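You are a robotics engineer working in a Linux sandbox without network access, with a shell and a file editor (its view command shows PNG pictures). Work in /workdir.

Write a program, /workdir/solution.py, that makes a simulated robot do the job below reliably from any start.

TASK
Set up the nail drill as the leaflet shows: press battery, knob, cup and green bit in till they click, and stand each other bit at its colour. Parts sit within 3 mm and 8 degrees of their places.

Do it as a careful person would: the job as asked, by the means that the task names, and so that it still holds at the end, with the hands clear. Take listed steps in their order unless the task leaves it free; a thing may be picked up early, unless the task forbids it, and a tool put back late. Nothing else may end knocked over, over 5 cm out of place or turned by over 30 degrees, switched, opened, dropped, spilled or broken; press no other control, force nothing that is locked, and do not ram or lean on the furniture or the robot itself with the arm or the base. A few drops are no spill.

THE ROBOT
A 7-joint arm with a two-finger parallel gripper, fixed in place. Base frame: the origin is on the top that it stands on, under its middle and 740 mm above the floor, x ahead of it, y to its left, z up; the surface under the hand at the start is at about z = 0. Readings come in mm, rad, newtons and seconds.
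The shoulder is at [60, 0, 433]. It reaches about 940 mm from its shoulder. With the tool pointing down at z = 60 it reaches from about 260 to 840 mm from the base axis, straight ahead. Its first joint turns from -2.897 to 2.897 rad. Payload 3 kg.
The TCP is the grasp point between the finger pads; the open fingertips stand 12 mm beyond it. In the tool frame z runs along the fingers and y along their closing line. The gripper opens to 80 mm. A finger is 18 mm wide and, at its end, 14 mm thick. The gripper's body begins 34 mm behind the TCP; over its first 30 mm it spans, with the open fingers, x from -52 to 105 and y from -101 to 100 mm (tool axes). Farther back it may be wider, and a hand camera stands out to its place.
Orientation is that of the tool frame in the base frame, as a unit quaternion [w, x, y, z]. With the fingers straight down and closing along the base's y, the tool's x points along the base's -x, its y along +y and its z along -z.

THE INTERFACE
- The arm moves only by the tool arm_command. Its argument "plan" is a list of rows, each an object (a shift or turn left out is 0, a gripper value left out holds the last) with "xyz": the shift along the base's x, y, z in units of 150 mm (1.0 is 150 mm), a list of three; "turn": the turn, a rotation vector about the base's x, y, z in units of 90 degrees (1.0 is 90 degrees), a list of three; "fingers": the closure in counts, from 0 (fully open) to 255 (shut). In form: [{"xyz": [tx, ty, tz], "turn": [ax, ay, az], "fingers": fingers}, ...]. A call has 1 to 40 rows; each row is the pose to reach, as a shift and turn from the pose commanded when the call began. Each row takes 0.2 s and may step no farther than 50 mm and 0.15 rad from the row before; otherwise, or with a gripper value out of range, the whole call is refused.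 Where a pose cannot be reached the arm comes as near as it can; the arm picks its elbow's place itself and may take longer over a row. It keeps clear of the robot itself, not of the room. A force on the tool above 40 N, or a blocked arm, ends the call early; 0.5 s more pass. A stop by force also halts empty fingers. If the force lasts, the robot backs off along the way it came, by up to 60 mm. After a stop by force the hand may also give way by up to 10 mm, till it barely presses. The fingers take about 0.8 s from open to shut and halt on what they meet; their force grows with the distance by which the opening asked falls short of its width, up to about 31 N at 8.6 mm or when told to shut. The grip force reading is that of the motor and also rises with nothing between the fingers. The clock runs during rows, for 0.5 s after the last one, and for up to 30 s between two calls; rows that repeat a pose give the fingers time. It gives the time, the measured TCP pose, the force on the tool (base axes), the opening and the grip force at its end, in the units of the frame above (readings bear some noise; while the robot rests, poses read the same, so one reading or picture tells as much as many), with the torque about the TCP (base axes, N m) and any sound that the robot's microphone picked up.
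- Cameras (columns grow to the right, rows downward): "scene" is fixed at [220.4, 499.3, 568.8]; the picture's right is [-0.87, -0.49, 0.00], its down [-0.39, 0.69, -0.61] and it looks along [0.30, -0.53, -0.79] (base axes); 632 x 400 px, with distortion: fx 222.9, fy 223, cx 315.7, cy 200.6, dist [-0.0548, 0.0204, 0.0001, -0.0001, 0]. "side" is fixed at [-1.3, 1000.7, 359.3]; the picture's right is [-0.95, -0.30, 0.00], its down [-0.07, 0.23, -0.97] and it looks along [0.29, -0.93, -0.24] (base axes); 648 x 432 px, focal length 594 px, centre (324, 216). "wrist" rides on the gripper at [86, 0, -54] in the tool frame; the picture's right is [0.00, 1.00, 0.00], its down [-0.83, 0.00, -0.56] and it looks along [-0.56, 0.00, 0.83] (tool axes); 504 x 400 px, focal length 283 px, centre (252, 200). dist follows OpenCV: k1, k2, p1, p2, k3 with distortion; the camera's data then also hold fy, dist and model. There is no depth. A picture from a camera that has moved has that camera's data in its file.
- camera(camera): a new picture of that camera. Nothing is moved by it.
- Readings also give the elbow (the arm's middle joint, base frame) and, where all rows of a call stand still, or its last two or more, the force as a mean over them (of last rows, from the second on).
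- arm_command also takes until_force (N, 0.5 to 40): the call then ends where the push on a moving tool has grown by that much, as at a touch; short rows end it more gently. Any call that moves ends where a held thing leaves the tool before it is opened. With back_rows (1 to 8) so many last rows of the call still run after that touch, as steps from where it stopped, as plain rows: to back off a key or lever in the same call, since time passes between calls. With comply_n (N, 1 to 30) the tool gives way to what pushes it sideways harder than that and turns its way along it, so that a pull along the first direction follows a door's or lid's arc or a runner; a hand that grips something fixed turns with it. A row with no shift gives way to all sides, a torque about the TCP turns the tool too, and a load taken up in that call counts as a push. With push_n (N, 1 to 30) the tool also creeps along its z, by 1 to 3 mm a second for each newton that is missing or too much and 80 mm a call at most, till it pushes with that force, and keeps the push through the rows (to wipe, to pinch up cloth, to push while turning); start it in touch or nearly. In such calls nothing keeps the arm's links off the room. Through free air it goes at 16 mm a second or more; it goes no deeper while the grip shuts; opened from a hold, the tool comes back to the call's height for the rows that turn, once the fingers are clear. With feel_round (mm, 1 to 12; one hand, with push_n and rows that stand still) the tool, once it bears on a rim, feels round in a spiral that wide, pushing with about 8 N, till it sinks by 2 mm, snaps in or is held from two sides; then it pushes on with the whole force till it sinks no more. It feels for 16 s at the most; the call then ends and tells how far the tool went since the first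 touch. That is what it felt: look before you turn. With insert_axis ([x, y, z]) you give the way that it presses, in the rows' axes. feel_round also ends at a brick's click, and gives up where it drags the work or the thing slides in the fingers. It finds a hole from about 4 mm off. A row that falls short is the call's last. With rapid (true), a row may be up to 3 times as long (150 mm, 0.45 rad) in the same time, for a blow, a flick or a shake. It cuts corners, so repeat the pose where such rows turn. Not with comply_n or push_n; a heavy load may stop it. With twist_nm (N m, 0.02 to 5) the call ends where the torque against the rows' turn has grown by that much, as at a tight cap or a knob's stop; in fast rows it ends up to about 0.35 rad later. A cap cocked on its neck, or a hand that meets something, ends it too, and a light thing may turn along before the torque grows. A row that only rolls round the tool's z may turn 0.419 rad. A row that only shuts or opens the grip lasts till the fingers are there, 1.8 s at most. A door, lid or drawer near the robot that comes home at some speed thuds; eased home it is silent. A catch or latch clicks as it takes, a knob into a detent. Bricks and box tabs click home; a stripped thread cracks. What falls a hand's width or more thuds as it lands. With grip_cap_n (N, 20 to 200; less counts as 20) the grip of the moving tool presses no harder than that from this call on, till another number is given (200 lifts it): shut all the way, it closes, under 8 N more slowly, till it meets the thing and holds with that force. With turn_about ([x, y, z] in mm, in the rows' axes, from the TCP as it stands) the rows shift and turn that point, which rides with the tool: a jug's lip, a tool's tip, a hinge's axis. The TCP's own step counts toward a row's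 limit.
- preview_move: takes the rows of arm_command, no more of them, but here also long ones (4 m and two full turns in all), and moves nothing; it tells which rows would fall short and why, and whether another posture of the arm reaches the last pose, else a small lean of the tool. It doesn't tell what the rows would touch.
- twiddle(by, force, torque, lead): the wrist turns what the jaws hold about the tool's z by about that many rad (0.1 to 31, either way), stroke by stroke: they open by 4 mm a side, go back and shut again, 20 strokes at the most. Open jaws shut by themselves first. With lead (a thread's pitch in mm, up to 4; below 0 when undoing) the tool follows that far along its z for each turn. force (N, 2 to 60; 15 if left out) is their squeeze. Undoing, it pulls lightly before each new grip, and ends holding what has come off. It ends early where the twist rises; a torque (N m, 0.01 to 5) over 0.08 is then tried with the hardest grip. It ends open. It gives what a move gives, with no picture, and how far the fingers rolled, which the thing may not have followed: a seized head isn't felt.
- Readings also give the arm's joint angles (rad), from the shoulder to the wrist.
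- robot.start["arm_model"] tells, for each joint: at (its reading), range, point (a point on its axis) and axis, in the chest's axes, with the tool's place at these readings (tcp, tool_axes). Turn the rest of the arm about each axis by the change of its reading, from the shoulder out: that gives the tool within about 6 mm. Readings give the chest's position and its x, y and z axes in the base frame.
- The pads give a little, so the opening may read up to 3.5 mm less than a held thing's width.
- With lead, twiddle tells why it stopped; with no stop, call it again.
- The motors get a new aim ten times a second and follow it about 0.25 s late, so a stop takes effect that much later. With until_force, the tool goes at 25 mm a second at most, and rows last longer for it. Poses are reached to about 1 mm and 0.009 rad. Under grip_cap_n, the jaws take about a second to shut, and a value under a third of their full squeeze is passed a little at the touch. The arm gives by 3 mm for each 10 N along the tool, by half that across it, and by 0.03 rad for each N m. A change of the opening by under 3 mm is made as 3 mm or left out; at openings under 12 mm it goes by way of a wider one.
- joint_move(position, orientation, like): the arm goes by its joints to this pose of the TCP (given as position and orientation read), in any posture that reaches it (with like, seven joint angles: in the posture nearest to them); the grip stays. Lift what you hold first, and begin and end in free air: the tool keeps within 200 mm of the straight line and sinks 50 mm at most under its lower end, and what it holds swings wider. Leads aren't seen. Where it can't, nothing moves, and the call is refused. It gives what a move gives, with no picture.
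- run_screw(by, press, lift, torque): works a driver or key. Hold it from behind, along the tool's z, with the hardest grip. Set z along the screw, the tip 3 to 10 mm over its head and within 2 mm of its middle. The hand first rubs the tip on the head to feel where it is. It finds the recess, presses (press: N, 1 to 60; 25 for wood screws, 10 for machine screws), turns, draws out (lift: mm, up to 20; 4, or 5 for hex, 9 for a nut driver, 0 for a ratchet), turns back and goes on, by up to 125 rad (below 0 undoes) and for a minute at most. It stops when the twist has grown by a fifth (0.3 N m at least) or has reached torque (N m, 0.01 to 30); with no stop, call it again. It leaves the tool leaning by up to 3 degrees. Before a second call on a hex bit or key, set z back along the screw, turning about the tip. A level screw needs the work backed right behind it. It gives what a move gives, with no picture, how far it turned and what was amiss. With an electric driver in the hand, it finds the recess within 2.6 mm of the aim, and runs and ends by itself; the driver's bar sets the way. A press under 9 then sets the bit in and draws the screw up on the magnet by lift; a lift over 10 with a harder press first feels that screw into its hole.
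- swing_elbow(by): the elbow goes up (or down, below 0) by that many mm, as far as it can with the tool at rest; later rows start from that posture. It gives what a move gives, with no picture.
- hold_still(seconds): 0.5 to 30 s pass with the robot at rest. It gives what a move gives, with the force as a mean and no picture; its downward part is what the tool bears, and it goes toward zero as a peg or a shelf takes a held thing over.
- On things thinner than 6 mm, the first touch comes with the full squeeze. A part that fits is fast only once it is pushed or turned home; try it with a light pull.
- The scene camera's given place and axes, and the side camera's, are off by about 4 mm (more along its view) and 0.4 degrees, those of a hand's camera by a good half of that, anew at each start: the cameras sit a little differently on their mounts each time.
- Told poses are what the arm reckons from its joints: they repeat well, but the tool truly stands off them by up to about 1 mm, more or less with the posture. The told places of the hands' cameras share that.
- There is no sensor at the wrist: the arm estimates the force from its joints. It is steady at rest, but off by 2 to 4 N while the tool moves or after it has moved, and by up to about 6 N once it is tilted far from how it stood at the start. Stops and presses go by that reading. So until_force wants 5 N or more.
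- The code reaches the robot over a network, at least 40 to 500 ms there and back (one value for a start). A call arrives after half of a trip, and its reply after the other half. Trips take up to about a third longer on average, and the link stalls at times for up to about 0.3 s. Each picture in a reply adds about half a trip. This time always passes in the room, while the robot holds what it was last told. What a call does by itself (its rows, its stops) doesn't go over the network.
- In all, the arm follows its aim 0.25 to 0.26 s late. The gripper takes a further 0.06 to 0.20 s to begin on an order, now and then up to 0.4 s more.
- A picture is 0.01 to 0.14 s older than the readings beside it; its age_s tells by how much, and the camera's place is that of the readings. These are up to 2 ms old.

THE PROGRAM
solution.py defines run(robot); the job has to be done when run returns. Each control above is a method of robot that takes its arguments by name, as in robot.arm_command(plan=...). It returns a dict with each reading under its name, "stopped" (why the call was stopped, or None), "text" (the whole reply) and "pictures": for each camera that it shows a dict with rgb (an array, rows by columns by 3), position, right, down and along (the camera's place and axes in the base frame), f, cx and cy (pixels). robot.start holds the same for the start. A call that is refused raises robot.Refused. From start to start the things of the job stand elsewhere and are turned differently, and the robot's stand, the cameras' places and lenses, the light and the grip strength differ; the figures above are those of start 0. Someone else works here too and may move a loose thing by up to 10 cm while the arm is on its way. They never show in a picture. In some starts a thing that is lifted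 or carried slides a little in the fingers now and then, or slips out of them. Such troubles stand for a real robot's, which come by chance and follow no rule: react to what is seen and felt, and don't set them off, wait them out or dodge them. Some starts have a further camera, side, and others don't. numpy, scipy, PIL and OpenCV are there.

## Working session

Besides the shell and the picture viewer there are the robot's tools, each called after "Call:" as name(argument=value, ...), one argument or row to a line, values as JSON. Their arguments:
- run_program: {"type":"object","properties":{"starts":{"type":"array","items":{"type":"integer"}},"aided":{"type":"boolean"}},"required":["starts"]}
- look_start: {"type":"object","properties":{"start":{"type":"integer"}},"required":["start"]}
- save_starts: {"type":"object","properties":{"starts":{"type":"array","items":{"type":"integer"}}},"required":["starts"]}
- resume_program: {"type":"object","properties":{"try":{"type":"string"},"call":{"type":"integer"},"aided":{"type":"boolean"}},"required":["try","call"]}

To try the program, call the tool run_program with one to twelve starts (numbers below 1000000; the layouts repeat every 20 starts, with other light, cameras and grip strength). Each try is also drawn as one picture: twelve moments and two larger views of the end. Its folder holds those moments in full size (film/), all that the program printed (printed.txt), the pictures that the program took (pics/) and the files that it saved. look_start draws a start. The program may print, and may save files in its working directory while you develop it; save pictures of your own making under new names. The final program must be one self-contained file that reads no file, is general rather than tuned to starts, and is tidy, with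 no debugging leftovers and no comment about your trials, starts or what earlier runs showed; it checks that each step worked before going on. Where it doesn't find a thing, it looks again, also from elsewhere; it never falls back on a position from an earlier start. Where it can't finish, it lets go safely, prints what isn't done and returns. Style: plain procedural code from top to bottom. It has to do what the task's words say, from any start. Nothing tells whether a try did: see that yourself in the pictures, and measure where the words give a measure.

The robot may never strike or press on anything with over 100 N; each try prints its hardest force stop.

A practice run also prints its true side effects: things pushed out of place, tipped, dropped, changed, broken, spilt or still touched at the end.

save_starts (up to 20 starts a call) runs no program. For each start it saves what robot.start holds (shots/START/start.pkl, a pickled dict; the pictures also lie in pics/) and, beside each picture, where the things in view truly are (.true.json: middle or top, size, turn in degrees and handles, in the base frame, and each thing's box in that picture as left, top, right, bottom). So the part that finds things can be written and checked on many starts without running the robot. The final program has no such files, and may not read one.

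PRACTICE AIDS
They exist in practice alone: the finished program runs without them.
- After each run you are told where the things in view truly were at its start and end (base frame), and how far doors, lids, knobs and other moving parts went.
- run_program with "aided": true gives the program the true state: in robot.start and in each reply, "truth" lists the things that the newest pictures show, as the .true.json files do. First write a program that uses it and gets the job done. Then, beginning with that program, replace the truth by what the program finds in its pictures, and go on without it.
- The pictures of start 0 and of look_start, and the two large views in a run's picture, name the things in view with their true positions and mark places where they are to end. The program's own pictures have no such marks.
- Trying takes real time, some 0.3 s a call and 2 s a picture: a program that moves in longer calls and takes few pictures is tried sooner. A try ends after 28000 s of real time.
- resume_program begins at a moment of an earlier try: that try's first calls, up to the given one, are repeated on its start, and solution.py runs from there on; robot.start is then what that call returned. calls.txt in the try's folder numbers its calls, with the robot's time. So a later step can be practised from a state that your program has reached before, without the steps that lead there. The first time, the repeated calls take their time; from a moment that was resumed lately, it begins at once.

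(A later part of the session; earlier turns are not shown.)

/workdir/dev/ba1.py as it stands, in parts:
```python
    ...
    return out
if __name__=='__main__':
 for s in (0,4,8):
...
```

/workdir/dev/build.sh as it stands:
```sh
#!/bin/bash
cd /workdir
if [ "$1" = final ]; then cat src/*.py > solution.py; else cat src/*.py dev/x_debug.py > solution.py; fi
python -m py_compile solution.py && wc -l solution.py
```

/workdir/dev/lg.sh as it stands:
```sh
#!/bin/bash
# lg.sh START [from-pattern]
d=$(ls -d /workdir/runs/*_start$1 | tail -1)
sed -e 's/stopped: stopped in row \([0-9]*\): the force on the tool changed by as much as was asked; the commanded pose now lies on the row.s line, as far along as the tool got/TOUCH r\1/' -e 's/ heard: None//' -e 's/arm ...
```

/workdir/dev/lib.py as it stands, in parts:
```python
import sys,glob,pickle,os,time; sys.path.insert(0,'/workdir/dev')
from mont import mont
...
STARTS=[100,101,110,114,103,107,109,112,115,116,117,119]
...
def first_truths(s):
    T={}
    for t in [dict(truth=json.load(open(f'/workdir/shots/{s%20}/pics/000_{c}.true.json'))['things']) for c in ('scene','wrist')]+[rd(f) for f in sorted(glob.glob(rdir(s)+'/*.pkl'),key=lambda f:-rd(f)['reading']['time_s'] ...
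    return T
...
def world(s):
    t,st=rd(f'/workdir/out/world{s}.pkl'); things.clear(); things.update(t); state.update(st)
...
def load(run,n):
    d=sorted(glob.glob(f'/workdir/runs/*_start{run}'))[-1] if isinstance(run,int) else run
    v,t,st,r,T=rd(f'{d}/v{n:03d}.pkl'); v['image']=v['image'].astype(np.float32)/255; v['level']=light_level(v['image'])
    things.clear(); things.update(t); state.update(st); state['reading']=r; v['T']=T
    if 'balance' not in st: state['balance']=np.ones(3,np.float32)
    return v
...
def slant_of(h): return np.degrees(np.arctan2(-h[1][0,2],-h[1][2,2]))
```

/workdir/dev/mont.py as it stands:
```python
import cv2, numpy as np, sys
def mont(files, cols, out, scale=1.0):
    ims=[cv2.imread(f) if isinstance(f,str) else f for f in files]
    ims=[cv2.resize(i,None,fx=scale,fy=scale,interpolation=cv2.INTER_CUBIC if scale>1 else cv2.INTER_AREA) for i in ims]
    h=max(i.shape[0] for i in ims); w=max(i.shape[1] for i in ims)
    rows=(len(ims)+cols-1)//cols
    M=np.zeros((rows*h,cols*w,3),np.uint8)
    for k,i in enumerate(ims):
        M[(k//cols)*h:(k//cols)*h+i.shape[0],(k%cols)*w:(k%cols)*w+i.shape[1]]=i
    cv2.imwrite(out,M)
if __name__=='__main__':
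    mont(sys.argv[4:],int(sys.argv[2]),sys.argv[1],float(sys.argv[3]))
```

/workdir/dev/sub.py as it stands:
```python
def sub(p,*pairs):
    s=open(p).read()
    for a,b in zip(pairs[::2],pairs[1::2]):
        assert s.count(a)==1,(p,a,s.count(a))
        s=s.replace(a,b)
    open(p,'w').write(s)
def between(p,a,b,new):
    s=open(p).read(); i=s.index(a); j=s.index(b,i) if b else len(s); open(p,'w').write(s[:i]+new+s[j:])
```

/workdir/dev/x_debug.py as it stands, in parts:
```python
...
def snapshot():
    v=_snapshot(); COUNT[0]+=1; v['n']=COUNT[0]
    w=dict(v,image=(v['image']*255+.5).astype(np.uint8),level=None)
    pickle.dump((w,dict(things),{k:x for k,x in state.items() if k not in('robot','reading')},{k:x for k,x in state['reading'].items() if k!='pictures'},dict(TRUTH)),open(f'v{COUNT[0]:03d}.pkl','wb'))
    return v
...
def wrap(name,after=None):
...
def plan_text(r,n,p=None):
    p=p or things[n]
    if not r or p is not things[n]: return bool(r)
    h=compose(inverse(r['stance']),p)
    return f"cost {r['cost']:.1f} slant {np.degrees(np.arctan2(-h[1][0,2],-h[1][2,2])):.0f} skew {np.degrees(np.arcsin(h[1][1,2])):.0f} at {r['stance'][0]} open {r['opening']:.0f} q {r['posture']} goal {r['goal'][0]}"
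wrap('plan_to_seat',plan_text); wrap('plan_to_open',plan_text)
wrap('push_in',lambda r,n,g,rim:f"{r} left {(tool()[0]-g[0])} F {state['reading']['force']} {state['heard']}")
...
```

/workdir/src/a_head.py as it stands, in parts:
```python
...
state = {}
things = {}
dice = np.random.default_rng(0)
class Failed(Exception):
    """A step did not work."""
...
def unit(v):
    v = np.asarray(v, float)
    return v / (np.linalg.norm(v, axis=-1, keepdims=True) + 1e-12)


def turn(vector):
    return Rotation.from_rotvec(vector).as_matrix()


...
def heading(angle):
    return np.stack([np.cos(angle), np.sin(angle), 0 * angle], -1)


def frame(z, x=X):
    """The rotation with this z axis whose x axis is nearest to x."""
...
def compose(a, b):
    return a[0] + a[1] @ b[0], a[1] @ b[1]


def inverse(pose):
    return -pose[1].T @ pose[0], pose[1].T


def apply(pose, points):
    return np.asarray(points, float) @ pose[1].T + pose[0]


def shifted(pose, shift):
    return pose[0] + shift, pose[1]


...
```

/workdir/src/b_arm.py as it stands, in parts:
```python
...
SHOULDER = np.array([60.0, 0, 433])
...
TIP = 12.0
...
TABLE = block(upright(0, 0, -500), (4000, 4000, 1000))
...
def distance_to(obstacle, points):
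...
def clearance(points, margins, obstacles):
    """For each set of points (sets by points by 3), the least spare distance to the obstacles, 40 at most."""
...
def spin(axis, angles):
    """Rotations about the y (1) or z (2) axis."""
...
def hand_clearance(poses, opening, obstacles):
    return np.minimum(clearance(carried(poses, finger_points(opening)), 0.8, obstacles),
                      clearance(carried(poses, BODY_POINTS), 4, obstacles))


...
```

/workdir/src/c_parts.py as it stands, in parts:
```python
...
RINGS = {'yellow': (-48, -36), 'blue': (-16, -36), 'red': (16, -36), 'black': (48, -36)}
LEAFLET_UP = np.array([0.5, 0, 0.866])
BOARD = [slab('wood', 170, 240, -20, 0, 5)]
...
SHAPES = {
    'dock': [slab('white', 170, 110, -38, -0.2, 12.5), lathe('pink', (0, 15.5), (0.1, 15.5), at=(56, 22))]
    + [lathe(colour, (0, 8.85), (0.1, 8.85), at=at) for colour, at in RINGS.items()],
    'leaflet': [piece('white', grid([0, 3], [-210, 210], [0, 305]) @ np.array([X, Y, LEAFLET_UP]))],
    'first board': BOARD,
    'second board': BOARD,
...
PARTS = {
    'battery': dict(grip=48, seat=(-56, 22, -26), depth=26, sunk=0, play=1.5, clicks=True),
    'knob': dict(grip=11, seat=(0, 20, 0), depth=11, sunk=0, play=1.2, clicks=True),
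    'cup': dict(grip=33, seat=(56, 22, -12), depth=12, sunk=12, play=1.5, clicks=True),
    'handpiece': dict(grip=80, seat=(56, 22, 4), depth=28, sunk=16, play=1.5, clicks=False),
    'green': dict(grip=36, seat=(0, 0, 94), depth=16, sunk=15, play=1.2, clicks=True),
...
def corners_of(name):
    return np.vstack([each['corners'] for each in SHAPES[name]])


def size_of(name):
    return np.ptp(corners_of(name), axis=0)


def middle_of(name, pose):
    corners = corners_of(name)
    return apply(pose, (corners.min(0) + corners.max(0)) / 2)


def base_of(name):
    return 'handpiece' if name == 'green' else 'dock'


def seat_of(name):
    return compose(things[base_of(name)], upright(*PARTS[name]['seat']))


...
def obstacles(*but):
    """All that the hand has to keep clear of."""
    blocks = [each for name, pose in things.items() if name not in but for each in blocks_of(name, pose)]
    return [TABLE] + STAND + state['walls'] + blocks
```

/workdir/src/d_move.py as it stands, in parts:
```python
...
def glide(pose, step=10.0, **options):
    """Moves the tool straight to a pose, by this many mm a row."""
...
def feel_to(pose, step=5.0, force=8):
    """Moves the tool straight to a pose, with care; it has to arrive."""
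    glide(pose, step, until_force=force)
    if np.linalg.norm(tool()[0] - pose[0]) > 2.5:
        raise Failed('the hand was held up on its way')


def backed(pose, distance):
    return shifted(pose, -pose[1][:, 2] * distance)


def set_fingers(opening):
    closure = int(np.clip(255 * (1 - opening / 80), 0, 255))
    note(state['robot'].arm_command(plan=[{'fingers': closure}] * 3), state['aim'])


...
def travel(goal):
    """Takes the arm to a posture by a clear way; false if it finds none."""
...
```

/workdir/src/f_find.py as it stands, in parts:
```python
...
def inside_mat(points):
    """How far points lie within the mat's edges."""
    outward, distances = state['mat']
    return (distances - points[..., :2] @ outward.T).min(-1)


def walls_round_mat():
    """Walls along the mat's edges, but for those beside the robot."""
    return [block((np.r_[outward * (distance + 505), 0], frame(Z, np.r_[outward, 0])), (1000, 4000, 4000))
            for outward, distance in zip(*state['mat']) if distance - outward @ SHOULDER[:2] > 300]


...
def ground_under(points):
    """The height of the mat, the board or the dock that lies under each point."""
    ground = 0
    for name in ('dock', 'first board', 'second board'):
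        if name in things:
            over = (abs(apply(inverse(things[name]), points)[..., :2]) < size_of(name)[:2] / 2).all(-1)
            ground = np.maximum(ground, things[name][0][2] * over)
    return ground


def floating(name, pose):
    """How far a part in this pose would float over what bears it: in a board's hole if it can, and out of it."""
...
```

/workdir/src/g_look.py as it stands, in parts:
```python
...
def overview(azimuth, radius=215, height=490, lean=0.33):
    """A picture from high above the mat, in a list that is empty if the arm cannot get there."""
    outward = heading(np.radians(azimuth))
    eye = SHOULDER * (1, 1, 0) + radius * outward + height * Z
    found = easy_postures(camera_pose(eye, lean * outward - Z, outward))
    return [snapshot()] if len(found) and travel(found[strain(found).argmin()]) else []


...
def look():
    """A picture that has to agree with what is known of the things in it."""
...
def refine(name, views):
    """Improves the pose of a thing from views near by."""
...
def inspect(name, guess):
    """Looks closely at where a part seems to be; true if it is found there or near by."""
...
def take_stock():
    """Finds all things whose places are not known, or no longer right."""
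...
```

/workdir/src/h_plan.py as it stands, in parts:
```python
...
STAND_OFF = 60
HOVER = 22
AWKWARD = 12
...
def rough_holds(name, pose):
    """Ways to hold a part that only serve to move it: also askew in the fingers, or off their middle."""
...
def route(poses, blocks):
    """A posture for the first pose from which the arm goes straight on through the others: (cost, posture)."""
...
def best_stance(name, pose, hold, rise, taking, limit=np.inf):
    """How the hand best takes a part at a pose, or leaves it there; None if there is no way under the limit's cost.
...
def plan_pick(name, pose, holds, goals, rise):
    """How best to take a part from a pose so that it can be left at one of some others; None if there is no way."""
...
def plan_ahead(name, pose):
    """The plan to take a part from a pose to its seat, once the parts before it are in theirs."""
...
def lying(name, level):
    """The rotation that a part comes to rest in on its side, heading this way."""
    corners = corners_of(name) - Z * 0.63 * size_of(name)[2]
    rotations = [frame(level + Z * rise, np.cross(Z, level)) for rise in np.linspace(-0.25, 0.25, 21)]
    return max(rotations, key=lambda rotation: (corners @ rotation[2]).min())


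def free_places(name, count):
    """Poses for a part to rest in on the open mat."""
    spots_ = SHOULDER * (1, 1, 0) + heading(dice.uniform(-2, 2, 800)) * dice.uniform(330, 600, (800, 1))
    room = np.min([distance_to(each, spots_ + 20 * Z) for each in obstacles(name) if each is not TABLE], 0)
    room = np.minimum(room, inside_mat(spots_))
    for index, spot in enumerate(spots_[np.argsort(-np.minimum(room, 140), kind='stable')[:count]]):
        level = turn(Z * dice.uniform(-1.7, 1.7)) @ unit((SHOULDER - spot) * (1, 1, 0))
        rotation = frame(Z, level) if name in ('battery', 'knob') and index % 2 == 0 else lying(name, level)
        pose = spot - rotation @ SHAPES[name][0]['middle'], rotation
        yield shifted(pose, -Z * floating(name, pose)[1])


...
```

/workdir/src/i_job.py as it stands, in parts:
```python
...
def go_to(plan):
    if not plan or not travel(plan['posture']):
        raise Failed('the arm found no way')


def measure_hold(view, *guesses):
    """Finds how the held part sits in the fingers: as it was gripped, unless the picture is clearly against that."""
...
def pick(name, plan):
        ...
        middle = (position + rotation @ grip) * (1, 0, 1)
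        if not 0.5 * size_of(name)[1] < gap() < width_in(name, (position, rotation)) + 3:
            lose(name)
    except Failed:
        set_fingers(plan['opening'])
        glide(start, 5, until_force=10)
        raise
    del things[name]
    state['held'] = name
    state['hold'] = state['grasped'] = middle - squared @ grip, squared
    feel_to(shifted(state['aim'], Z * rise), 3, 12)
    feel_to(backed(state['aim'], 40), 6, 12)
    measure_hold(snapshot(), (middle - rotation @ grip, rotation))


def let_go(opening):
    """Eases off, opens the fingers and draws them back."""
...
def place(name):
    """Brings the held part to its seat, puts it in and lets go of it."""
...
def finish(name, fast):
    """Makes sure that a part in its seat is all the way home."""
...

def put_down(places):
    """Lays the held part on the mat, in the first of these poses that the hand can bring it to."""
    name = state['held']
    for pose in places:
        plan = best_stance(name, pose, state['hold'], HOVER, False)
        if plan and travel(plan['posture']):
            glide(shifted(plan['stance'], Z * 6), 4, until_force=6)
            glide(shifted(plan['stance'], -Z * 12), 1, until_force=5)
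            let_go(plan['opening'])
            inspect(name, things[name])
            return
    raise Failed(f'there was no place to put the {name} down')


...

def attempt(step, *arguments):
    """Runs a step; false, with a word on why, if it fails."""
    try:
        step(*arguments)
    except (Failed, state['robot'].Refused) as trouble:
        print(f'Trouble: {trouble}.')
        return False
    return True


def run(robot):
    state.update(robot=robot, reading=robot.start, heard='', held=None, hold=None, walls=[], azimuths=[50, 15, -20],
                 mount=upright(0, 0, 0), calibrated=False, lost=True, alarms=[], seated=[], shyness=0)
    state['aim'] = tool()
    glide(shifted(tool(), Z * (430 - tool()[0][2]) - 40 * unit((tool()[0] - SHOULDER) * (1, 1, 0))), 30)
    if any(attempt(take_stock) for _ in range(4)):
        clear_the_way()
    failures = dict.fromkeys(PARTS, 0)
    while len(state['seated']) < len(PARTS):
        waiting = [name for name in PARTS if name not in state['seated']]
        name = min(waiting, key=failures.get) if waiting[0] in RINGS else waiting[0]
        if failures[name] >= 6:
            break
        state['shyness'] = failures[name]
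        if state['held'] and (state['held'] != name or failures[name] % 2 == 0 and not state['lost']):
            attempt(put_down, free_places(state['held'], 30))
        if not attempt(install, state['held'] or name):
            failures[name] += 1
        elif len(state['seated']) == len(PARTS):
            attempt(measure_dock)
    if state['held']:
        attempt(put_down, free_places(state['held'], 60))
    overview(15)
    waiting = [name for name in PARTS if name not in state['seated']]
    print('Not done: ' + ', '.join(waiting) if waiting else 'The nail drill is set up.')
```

View /workdir/out/a.png

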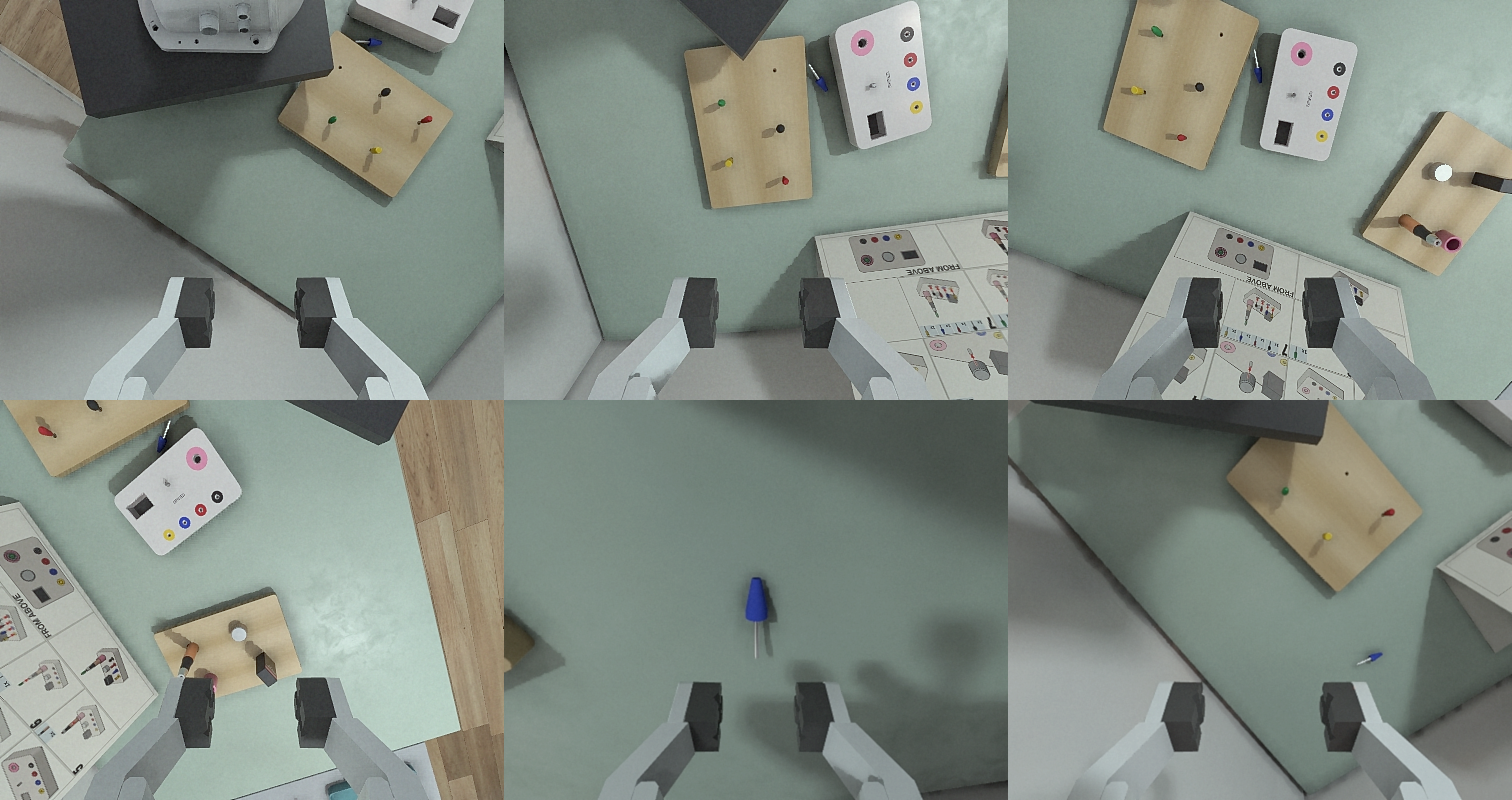

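```bash
cd /workdir; cat > /tmp/e3.py <<'E'
import sys; sys.path.insert(0,'/workdir/dev')
from sub import *
between('/workdir/src/h_plan.py','def free_places(',None,'''def resting(name, spot, rotation):
    """The pose of a part that rests at a spot."""
    pose = spot - rotation @ SHAPES[name][0]['middle'], rotation
    return shifted(pose, -Z * floating(name, pose)[1])


def free_places(name, count):
    """Poses for a part to rest in on the open mat."""
    spots_ = SHOULDER * (1, 1, 0) + heading(dice.uniform(-2, 2, 800)) * dice.uniform(330, 600, (800, 1))
    room = np.min([distance_to(each, spots_ + 20 * Z) for each in obstacles(name) if each is not TABLE], 0)
    room = np.minimum(room, inside_mat(spots_))
    for index, spot in enumerate(spots_[np.argsort(-np.minimum(room, 140), kind='stable')[:count]]):
        level = turn(Z * dice.uniform(-1.7, 1.7)) @ unit((SHOULDER - spot) * (1, 1, 0))
        stands = name in ('battery', 'knob') and index % 2 == 0
        yield resting(name, spot, frame(Z, level) if stands else lying(name, level))


def board_places(name):
    """Poses for a bit to lie in on a board, its head towards an edge, where the hand can come at it from low down."""
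    for board in BOARDS if name in BITS else ():
        for edge in np.array([(52, 0, 0), (-52, 0, 0), (0, 87, 0), (0, -87, 0)]):
            level = things[board][1] @ turn(Z * dice.uniform(-0.6, 0.6)) @ unit(edge)
            yield resting(name, apply(things[board], edge), lying(name, level))


def good_places(name, limit):
    """Resting places from which a part can be taken to its seat under a limit's cost, the best first."""
    places = [(plan_ahead(name, pose), pose) for pose in (*board_places(name), *free_places(name, 10))]
    places = [(plan['cost'], pose) for plan, pose in places if plan and plan['cost'] < limit]
    return [pose for _, pose in sorted(places, key=lambda each: each[0])]


def plan_drag(name):
    """How the shut fingertips best bear on a lying part and draw it towards more room; None if there is no way."""
    blocks, corners = obstacles(name), apply(things[name], corners_of(name))
    top = apply(things[name], SHAPES[name][0]['middle']) + Z * size_of(name)[1] / 2
    shifts = np.vstack([0 * Z, 35 * heading(np.arange(24) * np.pi / 12)])
    room = sum(np.min([distance_to(each, top + shifts + Z * up) for each in blocks if each is not TABLE], 0)
               for up in (0, 50))
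    for shift in shifts[np.argsort(-room)][:(room > room[0]).sum()]:
        swept = corners + np.linspace(0 * Z, shift, 8)[:, None] + 3 * Z
        spares = clearance(swept, 0, blocks)
        if spares.min() < min(spares[0], 1) - 0.5:
            continue
        leans = heading(dice.uniform(0, 2 * np.pi, 400)) * dice.uniform(0, 0.7, (400, 1))
        rotations = turn(leans) @ spin(2, dice.uniform(0, 2 * np.pi, 400)) @ frame(-Z)
        positions = top - rotations[:, :, 2] * TIP
        offsets = [shift * share - Z for share in (0, 0.3, 0.6, 1)] + [-rotations[:, :, 2] * back for back in (20, 60)]
        spares = np.min([hand_clearance((positions + offset, rotations), 0, blocks) for offset in offsets], 0)
        costs = np.linalg.norm(leans, axis=1) + 2 * abs(np.cross(leans, unit(shift))[:, 2]) - 0.1 * np.minimum(spares, 5)
        for index in [index for index in np.argsort(costs) if spares[index] > 0][:30]:
            stance = positions[index], rotations[index]
            end = shifted(stance, shift)
            posture = route([backed(stance, STAND_OFF), stance, end, backed(end, STAND_OFF)], blocks)[1]
            if posture is not None:
                return dict(stance=stance, posture=posture, shift=shift)
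    return None
''')
sub('/workdir/src/c_parts.py',"LEAFLET_UP =","BITS = ('green', *RINGS)\nBOARDS = ('first board', 'second board')\nLEAFLET_UP =")
sub('/workdir/src/f_find.py',"for name in ('dock', 'first board', 'second board'):","for name in ('dock', *BOARDS):")
p='/workdir/src/i_job.py'
sub(p,"    state['held'] = name\n","    state['held'], state['origin'] = name, pose\n")
between(p,'def put_down(','def attempt(','''def put_down(places=()):
    """Lays the held part down: in one of these poses, else on the open mat, else where it was taken from."""
    name = state['held']
    for pose in (*places, *free_places(name, 30), state['origin']):
        plan = best_stance(name, pose, state['hold'], HOVER, False)
        if plan and travel(plan['posture']):
            if glide(shifted(plan['stance'], Z * 6), 4, until_force=6):
                glide(shifted(plan['stance'], -Z * 12), 1, until_force=5)
            let_go(plan['opening'])
            inspect(name, things[name])
            return
    raise Failed(f'there was no place to put the {name} down')


def drag(name):
    """Draws a lying part out of a tight place, under the shut fingertips."""
    plan = plan_drag(name)
    set_fingers(0)
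    go_to(plan)
    refine(name, [look()])
    feel_to(backed(plan['stance'], 8))
    if not glide(shifted(plan['stance'], -Z * 6), 0.7, until_force=5):
        glide(shifted(state['aim'], plan['shift']), 2, until_force=12)
    glide(backed(state['aim'], STAND_OFF), 6, until_force=12)
    if not inspect(name, shifted(things[name], plan['shift'] / 2)):
        raise Failed(f'the {name} was lost from sight')


def is_lying(name):
    return name in things and things[name][1][2, 2] < 0.95


def prepare(name):
    """Moves a lying part that is hard to take to its seat to where that is easier; gives the plan for it."""
    for _ in range(5):
        plan = name in things and plan_ahead(name, things[name])
        if not is_lying(name) or (plan and plan['cost'] < AWKWARD):
            break
        places = good_places(name, plan['cost'] - 4 if plan else np.inf)[:5]
        move = plan_pick(name, things[name], rough_holds(name, things[name]), places, HOVER)
        if move:
            pick(name, move)
            put_down([move['goal'], *places])
        elif plan:
            break
        else:
            drag(name)
    return name in things and plan_ahead(name, things[name])


def install(name):
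    """Gets a part from wherever it is into its place."""
    if state['lost'] or (name not in things and name != state['held']):
        take_stock()
    if base_of(name) not in things or (name not in things and name != state['held']):
        raise Failed(f'the {name} or its place was not found')
    if state['held']:
        measure_hold(snapshot())
        return place(name)
    offset = apply(inverse(seat_of(name)), things[name][0])
    if np.linalg.norm(offset[:2]) < 2.5 and offset[2] < (PARTS[name]['depth'] - 4 if PARTS[name]['clicks'] else 2):
        return finish(name, False)
    plan = prepare(name)
    if not plan:
        raise Failed(f'the hand cannot get at the {name}')
    pick(name, plan)
    place(name)


''')
between(p,"    if any(attempt(take_stock)","    overview(15)",'''    any(attempt(take_stock) for _ in range(4))
    for name in BITS:
        if is_lying(name) and not state['held'] and not state['lost']:
            attempt(prepare, name)
    failures = dict.fromkeys(PARTS, 0)
    while len(state['seated']) < len(PARTS):
        waiting = [name for name in PARTS if name not in state['seated']]
        if waiting[0] in RINGS:
            waiting.sort(key=lambda name: (name != state['held'], failures[name], not is_lying(name)))
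        name = waiting[0]
        if failures[name] >= 6:
            break
        state['shyness'] = failures[name]
        if state['held'] and (state['held'] != name or failures[name] in (2, 4) and not state['lost']):
            attempt(put_down)
        if not attempt(install, state['held'] or name):
            failures[name] += 1
        elif len(state['seated']) == len(PARTS):
            attempt(measure_dock)
    if state['held']:
        attempt(put_down)
''')
sub('/workdir/dev/x_debug.py',"wrap('plan_to_seat',plan_text); wrap('plan_to_open',plan_text)","wrap('plan_pick',lambda r,n,p,*a:plan_text(r,n,p)); wrap('plan_drag',lambda r,n:r and f\"{r['stance'][0]} z {r['stance'][1][:,2]} shift {r['shift']}\"); wrap('drag'); wrap('prepare')")
sub('/workdir/dev/lg.sh','grep -v "plan_to_seat .* True$"','grep -v "plan_pick .* True$" | uniq')
E
python /tmp/e3.py; cat > dev/t9.py <<'E'
from lib import *
def get(s):
    if s>=220: load(s,{221:37,234:29,228:30}[s])
    else:
        world(s); state['walls']=walls_round_mat()
    if s<200:
        T=first_truths(s)
        for n in PARTS:
            if n not in things or np.linalg.norm(middle_of(n,things[n])-T[n]['centre'])>60: things[n]=T[n]['pose']
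    state.update(shyness=0,seated=[],held=None)
out=[]
def pick(n,p):
    h=compose(inverse(p['stance']),things[n]); out.append(f"{n[:4]} MOVE b{slant_of(h):.0f} sk{np.degrees(np.arcsin(h[1][1,2])):.0f} o{p['opening']:.0f} c{p['cost']:.1f} to z{p['goal'][0][2]:.0f}"); things[n]=p['goal']
def put_down(p): pass
def drag(n):
    p=plan_drag(n)
    if not p: raise Failed('nodrag '+n)
    out.append(f"{n[:4]} DRAG {p['shift'].round()} z{p['stance'][1][:,2]}"); things[n]=shifted(things[n],p['shift']/2)
def prep(n):
    try: return prepare(n)
    except Failed as e: out.append(str(e))
if __name__=='__main__':
  for s in [int(a) for a in sys.argv[1:]] or STARTS+[202,205]:
    get(s); out.clear(); t0=time.time()
    for n in BITS:
        if is_lying(n): prep(n)
    for n in sorted(PARTS,key=lambda n:(n in RINGS and not is_lying(n),n in RINGS)):
        if n not in things: continue
        p=prep(n)
        if p:
            if is_lying(n) or p['cost']>8: out.append(f"{n[:4]} b{slant_of(compose(inverse(p['stance']),things[n])):.0f} c{p['cost']:.0f}")
        else: out.append(n+' NONE')
        things[n]=seat_of(n)
    print(s,' | '.join(out),f'{time.time()-t0:.0f}s',flush=True)
E
cd dev; (timeout 570 python t9.py 117 101 110 221 > /tmp/o1 2>&1 &  timeout 570 python t9.py 119 114 107 109 116 > /tmp/o2 2>&1; wait); cat /tmp/o1 /tmp/o2
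```

```text
Traceback (most recent call last):
  File "/workdir/dev/t9.py", line 26, in <module>
    if is_lying(n): prep(n)
                    ~~~~^^^
  File "/workdir/dev/t9.py", line 20, in prep
    try: return prepare(n)
                ~~~~~~~^^^
  File "/workdir/src/i_job.py", line 225, in prepare
    drag(name)
    ~~~~^^^^^^
  File "/workdir/src/i_job.py", line 196, in drag
    set_fingers(0)
    ~~~~~~~~~~~^^^
  File "/workdir/src/d_move.py", line 57, in set_fingers
    note(state['robot'].arm_command(plan=[{'fingers': closure}] * 3), state['aim'])
         ^^^^^^^^^^^^^^^^^^^^^^^^^^
AttributeError: 'FakeRobot' object has no attribute 'arm_command'
119 knob b0 c8 | blue b-0 c5 43s
Traceback (most recent call last):
  File "/workdir/dev/t9.py", line 26, in <module>
    if is_lying(n): prep(n)
                    ~~~~^^^
  File "/workdir/dev/t9.py", line 20, in prep
    try: return prepare(n)
                ~~~~~~~^^^
  File "/workdir/src/i_job.py", line 220, in prepare
    pick(name, move)
    ~~~~^^^^^^^^^^^^
  File "/workdir/src/i_job.py", line 36, in pick
    set_fingers(plan['opening'])
    ~~~~~~~~~~~^^^^^^^^^^^^^^^^^
  File "/workdir/src/d_move.py", line 57, in set_fingers
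    note(state['robot'].arm_command(plan=[{'fingers': closure}] * 3), state['aim'])
         ^^^^^^^^^^^^^^^^^^^^^^^^^^
AttributeError: 'FakeRobot' object has no attribute 'arm_command'
```

```bash
cd /workdir/dev; sed -i "1s/.*/exec(open('\/workdir\/dev\/lib.py').read())/" t9.py; (timeout 570 python t9.py 117 101 110 221 > /tmp/o1 2>&1 &  timeout 570 python t9.py 114 107 109 116 > /tmp/o2 2>&1; wait); cat /tmp/o1 /tmp/o2
```

```text
117 blue DRAG [18. 30.  0.] z[-0.3  -0.08 -0.95] | blue MOVE b-83 sk0 o26 c8.4 to z31 | blac MOVE b-90 sk0 o22 c10.1 to z2 | blac b45 c9 | blue b45 c10 196s
101 blue MOVE b-94 sk32 o33 c10.9 to z31 | blue b45 c10 90s
110 blue DRAG [34.  9.  0.] z[-0.58  0.21 -0.79] | blue MOVE b-66 sk-23 o31 c11.4 to z31 | blue b45 c10 170s
221 blue MOVE b-113 sk45 o35 c13.9 to z31 | blue b45 c10 103s
114 blue MOVE b113 sk0 o26 c8.5 to z11 | blac MOVE b-82 sk0 o27 c8.8 to z2 | blac b37 c8 | blue b53 c11 139s
107 blac MOVE b101 sk-27 o29 c10.8 to z2 | cup b53 c8 | blac b37 c8 | blue b23 c8 78s
109 blac MOVE b80 sk-10 o27 c10.3 to z22 | cup b52 c7 | blac b22 c6 | blue b37 c10 88s
116 blac MOVE b-67 sk0 o27 c8.5 to z2 | knob b-0 c8 | blac b37 c8 | blue b-30 c8 96s
```

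```bash
cd /workdir; dev/build.sh
```

```text
1669 solution.py
```

Call:
run_program(
  starts=[217,230,219,246],
  aided=true,
)

```text
start 217: the program ran to its end; ended at 1818 s after 739 calls; force stops 0; side effects: none; picture: runs/018_start217/film.png
truly, at the start (base frame, mm): nail drill dock middle [353.0, 196.0, 26.0], turned -76.0 degrees; drill handpiece middle [318.0, 383.0, 59.0], turned 97.0 degrees; polishing bit middle [320.0, -123.0, 28.0], turned 90.0 degrees; polishing bit middle [173.0, 23.0, 7.0], turned 78.0 degrees; polishing bit middle [359.0, -42.0, 29.0], turned 90.0 degrees; polishing bit middle [299.0, 36.0, 5.0], turned -69.0 degrees; drill battery pack middle [190.0, 438.0, 49.0], turned -63.0 degrees; speed knob middle [224.0, 367.0, 29.0], turned 97.0 degrees; handpiece cup middle [304.0, 457.0, 30.0], turned 97.0 degrees; polishing bit middle [235.0, -122.0, 30.0], turned 90.0 degrees; nail drill leaflet middle [559.0, 118.0, 133.0], turned -86.0 degrees; nail drill parts board middle [280.0, -82.0, 10.0], turned -90.0 degrees
truly, at the end (base frame, mm): nail drill dock middle [354.0, 196.0, 26.0], turned -76.0 degrees; drill handpiece middle [389.0, 147.0, 99.0], turned 0.0 degrees; polishing bit middle [308.0, 235.0, 45.0], turned 53.0 degrees; polishing bit middle [172.0, 23.0, 7.0], turned 78.0 degrees; polishing bit middle [323.0, 172.0, 46.0], turned -156.0 degrees; polishing bit middle [330.0, 142.0, 44.0], turned 29.0 degrees; drill battery pack middle [362.0, 256.0, 44.0], turned -77.0 degrees; speed knob middle [373.0, 201.0, 49.0], turned -133.0 degrees; handpiece cup middle [388.0, 147.0, 50.0], turned 97.0 degrees; polishing bit middle [389.0, 147.0, 163.0], turned 142.0 degrees; nail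 drill leaflet middle [559.0, 118.0, 133.0], turned -86.0 degrees; nail drill parts board middle [280.0, -82.0, 10.0], turned -90.0 degrees
Trouble: the arm found no way.
Trouble: the arm found no way.
Trouble: the arm found no way.
Trouble: the arm found no way.
Trouble: the arm found no way.
Trouble: the arm found no way.
Trouble: the arm found no way.
Not done: blue
cpu 1083 pictures 127

start 230: the program ran to its end; ended at 1591 s after 673 calls; force stops 0; side effects: none; picture: runs/018_start230/film.png
truly, at the start (base frame, mm): nail drill dock middle [367.0, -91.0, 26.0], turned 177.0 degrees; drill handpiece middle [520.0, 26.0, 59.0], turned 39.0 degrees; polishing bit middle [115.0, -292.0, 28.0], turned 41.0 degrees; polishing bit middle [141.0, -129.0, 21.0], turned 89.0 degrees; polishing bit middle [201.0, -268.0, 29.0], turned 41.0 degrees; polishing bit middle [149.0, -209.0, 27.0], turned 41.0 degrees; drill battery pack middle [500.0, 163.0, 49.0], turned -121.0 degrees; speed knob middle [457.0, 96.0, 29.0], turned 39.0 degrees; handpiece cup middle [575.0, 76.0, 30.0], turned 39.0 degrees; polishing bit middle [59.0, -227.0, 30.0], turned 41.0 degrees; nail drill parts board middle [510.0, 94.0, 10.0], turned -141.0 degrees; nail drill leaflet middle [573.0, -211.0, 133.0], turned -133.0 degrees
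truly, at the end (base frame, mm): nail drill dock middle [366.0, -91.0, 26.0], turned 177.0 degrees; drill handpiece middle [310.0, -110.0, 99.0], turned 64.0 degrees; polishing bit middle [416.0, -58.0, 45.0], turned -162.0 degrees; polishing bit middle [385.0, -56.0, 46.0], turned 176.0 degrees; polishing bit middle [352.0, -54.0, 46.0], turned 107.0 degrees; polishing bit middle [321.0, -52.0, 44.0], turned -164.0 degrees; drill battery pack middle [421.0, -117.0, 43.0], turned 176.0 degrees; speed knob middle [365.0, -111.0, 49.0], turned 67.0 degrees; handpiece cup middle [309.0, -110.0, 50.0], turned 67.0 degrees; polishing bit middle [310.0, -110.0, 163.0], turned 109.0 degrees; nail drill parts board middle [510.0, 94.0, 10.0], turned -141.0 degrees
Trouble: the knob is not where it was.
Trouble: the arm found no way.
The nail drill is set up.
cpu 847 pictures 152

start 219: the program ran to its end; ended at 756 s after 450 calls; force stops 0; side effects: none; picture: runs/018_start219/film.png
truly, at the start (base frame, mm): nail drill dock middle [260.0, -196.0, 26.0], turned -35.0 degrees; drill handpiece middle [438.0, -35.0, 59.0], turned 62.0 degrees; polishing bit middle [54.0, -382.0, 28.0], turned 48.0 degrees; polishing bit middle [137.0, -348.0, 29.0], turned 48.0 degrees; polishing bit middle [79.0, -295.0, 27.0], turned 48.0 degrees; drill battery pack middle [365.0, 83.0, 49.0], turned -98.0 degrees; speed knob middle [352.0, 5.0, 29.0], turned 62.0 degrees; handpiece cup middle [469.0, 33.0, 30.0], turned 62.0 degrees; nail drill leaflet middle [435.0, -380.0, 133.0], turned -136.0 degrees; nail drill parts board middle [52.0, -324.0, 10.0], turned -132.0 degrees
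truly, at the end (base frame, mm): nail drill dock middle [260.0, -196.0, 26.0], turned -35.0 degrees; drill handpiece middle [318.0, -210.0, 99.0], turned 18.0 degrees; polishing bit middle [200.0, -197.0, 45.0], turned 112.0 degrees; polishing bit middle [226.0, -216.0, 46.0], turned -82.0 degrees; polishing bit middle [252.0, -234.0, 46.0], turned -56.0 degrees; polishing bit middle [278.0, -253.0, 44.0], turned -58.0 degrees; drill battery pack middle [227.0, -146.0, 44.0], turned 144.0 degrees; speed knob middle [271.0, -179.0, 49.0], turned 35.0 degrees; handpiece cup middle [318.0, -210.0, 50.0], turned -168.0 degrees; polishing bit middle [318.0, -210.0, 163.0], turned 126.0 degrees; nail drill parts board middle [401.0, 24.0, 10.0], turned -118.0 degrees
The nail drill is set up.
cpu 204 pictures 112

start 246: the program ran to its end; ended at 788 s after 491 calls; force stops 0; side effects: none; picture: runs/018_start246/film.png
truly, at the start (base frame, mm): nail drill dock middle [312.0, 123.0, 26.0], turned 156.0 degrees; drill handpiece middle [312.0, 319.0, 59.0], turned 92.0 degrees; polishing bit middle [312.0, -173.0, 28.0], turned 100.0 degrees; polishing bit middle [179.0, -114.0, 29.0], turned 100.0 degrees; polishing bit middle [336.0, -87.0, 29.0], turned 100.0 degrees; polishing bit middle [258.0, -100.0, 27.0], turned 100.0 degrees; drill battery pack middle [189.0, 384.0, 49.0], turned -68.0 degrees; speed knob middle [217.0, 310.0, 29.0], turned 92.0 degrees; handpiece cup middle [411.0, 422.0, 15.0], turned -75.0 degrees; polishing bit middle [228.0, -187.0, 30.0], turned 100.0 degrees; nail drill parts board middle [251.0, 352.0, 10.0], turned -88.0 degrees; nail drill leaflet middle [545.0, 114.0, 133.0], turned -84.0 degrees
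truly, at the end (base frame, mm): nail drill dock middle [312.0, 123.0, 26.0], turned 156.0 degrees; drill handpiece middle [252.0, 127.0, 99.0], turned 160.0 degrees; polishing bit middle [370.0, 137.0, 45.0], turned 47.0 degrees; polishing bit middle [341.0, 150.0, 46.0], turned 130.0 degrees; polishing bit middle [312.0, 163.0, 46.0], turned 120.0 degrees; polishing bit middle [282.0, 176.0, 44.0], turned 129.0 degrees; drill battery pack middle [354.0, 81.0, 44.0], turned 155.0 degrees; speed knob middle [303.0, 105.0, 49.0], turned 169.0 degrees; handpiece cup middle [251.0, 126.0, 50.0], turned -25.0 degrees; polishing bit middle [252.0, 127.0, 163.0], turned 177.0 degrees; nail drill leaflet middle [545.0, 114.0, 133.0], turned -84.0 degrees
The nail drill is set up.
cpu 198 pictures 110
```

```bash
cd /workdir; dev/lg.sh 217 | grep -v "refine\|measure_hold\|grasped\|TOUCH\|push_in\|offset_from\|plan_pick.*False" | cut -c1-170 | head -60; echo -----; dev/lg.sh 230 | grep -v "refine\|measure_hold\|grasped\|push_in\|offset_from\|plan_pick.*False" | grep -i "blue\|drag\|RAISED" | cut -c1-170
```

```text
22s survey v5 c14 [50, 15, -20, -55, 85]
80s measure_dock v11 c28 cpu4 [-1.5 -0.1 1.9] err [0.1 0.1 -0.4] tilt 0:0
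94s inspect handpiece v13 c34 cpu4 (True, 'err [-0.4 -0.1 -0.1] tilt 0:0')
106s inspect cup v15 c40 cpu4 (True, 'err [-0.5 -0.4 -0.7] tilt 0:0')
113s inspect battery v17 c44 (True, 'err [0.1 -0.2 -1.1] tilt 0:0')
129s inspect knob v19 c51 cpu6 (True, 'err [-0. -1. -0.4] tilt 0:0')
144s inspect green v21 c57 cpu5 (True, 'err [0.1 -0.2 -0.5] tilt 0:0')
162s inspect red v23 c65 cpu5 (True, 'err [-0. 0.1 -0.5] tilt 2:3')
175s inspect blue v25 c71 (True, 'err [0.4 -0.2 -0.9] tilt 97:101')
183s inspect yellow v27 c75 (True, 'err [0.4 -0.3 -0.1] tilt 3:3')
199s inspect black v29 c82 cpu5 (True, 'err [-0.6 0.6 -0.1] tilt 84:82')
199s take_stock v29 c82 cpu76 
199s plan_drag blue v29 c82 [191.6 19.6 21.1] z [-0.4 0.1 -0.9] shift [17.5 30.3 0. ]
240s REFUSED joint_move it found no way there; nothing moved
242s REFUSED joint_move it found no way there; nothing moved
247s REFUSED joint_move it found no way there; nothing moved
247s drag blue RAISED Failed('the arm found no way') v 29 call 104
247s prepare blue RAISED Failed('the arm found no way') v 29 call 104
247s plan_pick black v29 c104 cost 14.5 slant -75 skew 0 at [285.6 30.8 14.5] open 22 q [0.8 0.5 -0.4 2.8 2.6 0.3 -2.5] goal [329.3 141.1 21.6]
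247s plan_pick black v29 c104 cpu14 cost 9.9 slant -90 skew -0 at [286.5 31.3 14.1] open 22 q [-0.6 0.5 0.3 2.8 -1.8 0.2 1.1] goal [83.6 591. 2. ]
315s pick black v33 c122 
319s REFUSED joint_move it found no way there; nothing moved
323s REFUSED joint_move it found no way there; nothing moved
357s inspect black v35 c143 (True, 'err [-0.3 -0.6 -1. ] tilt 81:82')
357s put_down v35 c143 cpu5 
357s plan_pick black v35 c143 cost 7.2 slant 30 skew -0 at [46.5 583.6 15.8] open 27 q [1.9 0.9 -0. 1.8 -1.1 1. -0.5] goal [329.3 141.1 21.6]
357s prepare black v35 c143 cpu68 
357s plan_pick battery v35 c143 cost 0.0 slant -0 skew -0 at [190. 437.9 71. ] open 35 q [1.3 0.4 -0. 2.5 0. 0.2 -0.8] goal [361.5 255.7 13.6]
357s prepare battery v35 c143 
380s pick battery v39 c155 
423s call 184 stopped: None heard: snap F [-2.1, -0.4, 6.5] at [361.4, 256.0, 66.0] gap 20.8
431s place battery v43 c188 cpu6 
431s plan_pick knob v43 c188 cpu5 cost 6.4 slant 0 skew 0 at [224. 366. 34.5] open 44 q [1.1 0.5 0. 2.6 0. 0. 1.4] goal [372.5 200.7 39.8]
431s plan_pick knob v43 c188 cpu6 cost 6.4 slant 0 skew 0 at [224. 366. 34.5] open 44 q [1.1 0.5 0. 2.6 0. 0. 1.4] goal [372.5 200.7 39.8]
431s prepare knob v43 c188 cpu11 
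467s pick knob v47 c203 
477s REFUSED joint_move it found no way there; nothing moved
514s call 236 stopped: None heard: snap F [-4.6, -1.3, 18.7] at [372.8, 201.3, 53.3] gap 28.4
522s place knob v51 c240 cpu6 
522s plan_pick cup v51 c240 cost 0.2 slant -0 skew 0 at [303.4 456.5 44.3] open 44 q [1.1 0.6 -0. 2.3 -0. 0.3 0. ] goal [387.7 146.5 27.9]
522s prepare cup v51 c240 
545s pick cup v55 c253 
573s call 270 stopped: None heard: snap F [-2.6, -0.7, 8.3] at [387.7, 147.1, 65.3] gap 29.0
580s place cup v59 c274 cpu6 
580s plan_pick handpiece v59 c274 cost 0.6 slant -0 skew 0 at [317.5 382.9 88. ] open 34 q [1. 0.4 -0. 2.5 -0. 0.3 -2.7] goal [387.9 146.9 43.8]
580s prepare handpiece v59 c274 
607s pick handpiece v63 c288 cpu4 
639s place handpiece v68 c304 cpu7 
639s plan_pick green v68 c304 cost 1.4 slant 7 skew -0 at [235.5 -122.6 45. ] open 24 q [-0.5 0.5 -0.4 2.7 -2.4 -0.2 -0.8] goal [388.2 146.6 137.9]
639s prepare green v68 c304 
665s pick green v72 c318 
665s REFUSED joint_move it found no way there; nothing moved
700s call 340 stopped: None heard: snap F [-0.9, 0.0, 16.5] at [391.0, 147.8, 176.2] gap 8.9
708s place green v76 c344 cpu4 
708s plan_pick black v76 c344 cost 7.2 slant 30 skew -0 at [46.5 583.6 15.8] open 27 q [1.9 0.9 -0. 1.8 -1.1 1. -0.5] goal [329.9 140.9 21.9]
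708s prepare black v76 c344 cpu4 
739s pick black v80 c360 
793s place black v85 c396 cpu5 
793s plan_drag blue v85 c396 [190.7 20.4 21.6] z [-0.4 0. -0.9] shift [17.5 30.3 0. ]
875s inspect blue v88 c416 cpu6 (True, 'err [0.3 -0.2 -0. ] tilt 101:101')
-----
169s inspect blue v26 c72 cpu6 (True, 'err [0.7 0. -0.4] tilt 30:30')
194s plan_drag blue v30 c83 [139.1 -139.8 47.6] z [-0.2 0.5 -0.8] shift [33.8 9.1 0. ]
255s inspect blue v33 c98 cpu4 (True, 'err [0.9 -0. -0.8] tilt 101:101')
255s drag blue v33 c98 cpu6 
255s plan_drag blue v33 c98 [133.6 -147.1 40.4] z [-0.1 0.4 -0.9] shift [-9.1 -33.8 0. ]
326s inspect blue v36 c115 cpu5 (True, 'err [1.1 -0.5 -0.8] tilt 99:101')
326s drag blue v36 c115 cpu11 
326s plan_drag blue v36 c115 [134. -146.3 41.3] z [-0.2 0.3 -0.9] shift [9.1 -33.8 0. ]
390s inspect blue v39 c130 cpu4 (True, 'err [1.7 -0.7 -0.5] tilt 102:101')
390s drag blue v39 c130 cpu8 
390s plan_drag blue v39 c130 [136.3 -146.4 40.1] z [-0.4 0.3 -0.9] shift [-9.1 -33.8 0. ]
454s inspect blue v42 c145 cpu5 (True, 'err [0.5 -0.7 -0.6] tilt 102:101')
454s drag blue v42 c145 cpu8 
454s plan_drag blue v42 c145 [135. -149.1 39.4] z [-0.5 0.4 -0.8] shift [-17.5 -30.3 0. ]
517s inspect blue v45 c159 cpu5 (True, 'err [0.5 -0.4 -1. ] tilt 100:101')
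517s drag blue v45 c159 cpu9 
517s prepare blue v45 c159 cpu277 
594s pick knob RAISED Failed('the knob is not where it was') v 54 call 204
894s plan_drag blue v95 c377 [129.7 -151.6 39.7] z [-0. 0.5 -0.8] shift [-9.1 -33.8 0. ]
971s inspect blue v98 c397 cpu5 (True, 'err [0.1 -0.3 -1.4] tilt 101:101')
971s drag blue v98 c397 cpu8 
971s plan_drag blue v98 c397 [131.6 -148.2 40.4] z [-0.2 0.3 -0.9] shift [-9.1 -33.8 0. ]
1019s drag blue RAISED Failed('the arm found no way') v 98 call 411
1019s prepare blue RAISED Failed('the arm found no way') v 98 call 411
1236s plan_drag blue v128 c546 [132. -149.4 39.8] z [-0.3 0.4 -0.9] shift [-0. -35. 0.]
1325s inspect blue v131 c579 cpu13 (True, 'err [1. -0.5 -0.5] tilt 102:101')
1325s drag blue v131 c579 cpu19 
1325s plan_drag blue v131 c579 [133.3 -148.8 40.6] z [-0.3 0.3 -0.9] shift [-0. -35. 0.]
1393s inspect blue v134 c594 cpu5 (True, 'err [0.5 -0.7 -1.2] tilt 100:101')
1393s drag blue v134 c594 cpu11 
1393s plan_pick blue v134 c594 cost 13.0 slant 65 skew -43 at [133.3 -143.6 35.9] open 35 q [-0.8 0.4 -0.3 2.8 0.6 0.7 -0.2] goal [114.4 -256.4 30.8]
1446s pick blue v138 c610 
1477s inspect blue v140 c625 cpu4 (True, 'err [0.6 -1.2 -0.5] tilt 100:101')
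1477s plan_pick blue v140 c625 cost 13.0 slant 53 skew -0 at [78.4 -261.9 35.6] open 26 q [-2.1 0.5 0.1 2.6 0.8 0.8 0.1] goal [385.9 -56.5 21.6]
1477s plan_pick blue v140 c625 cost 12.6 slant 53 skew -0 at [78.4 -261.9 35.6] open 26 q [-2.1 0.5 0.1 2.6 0.8 0.8 0.1] goal [385.9 -56.5 21.6]
1477s prepare blue v140 c625 cpu248 
1530s pick blue v144 c641 
1569s place blue v149 c662 cpu6 
```

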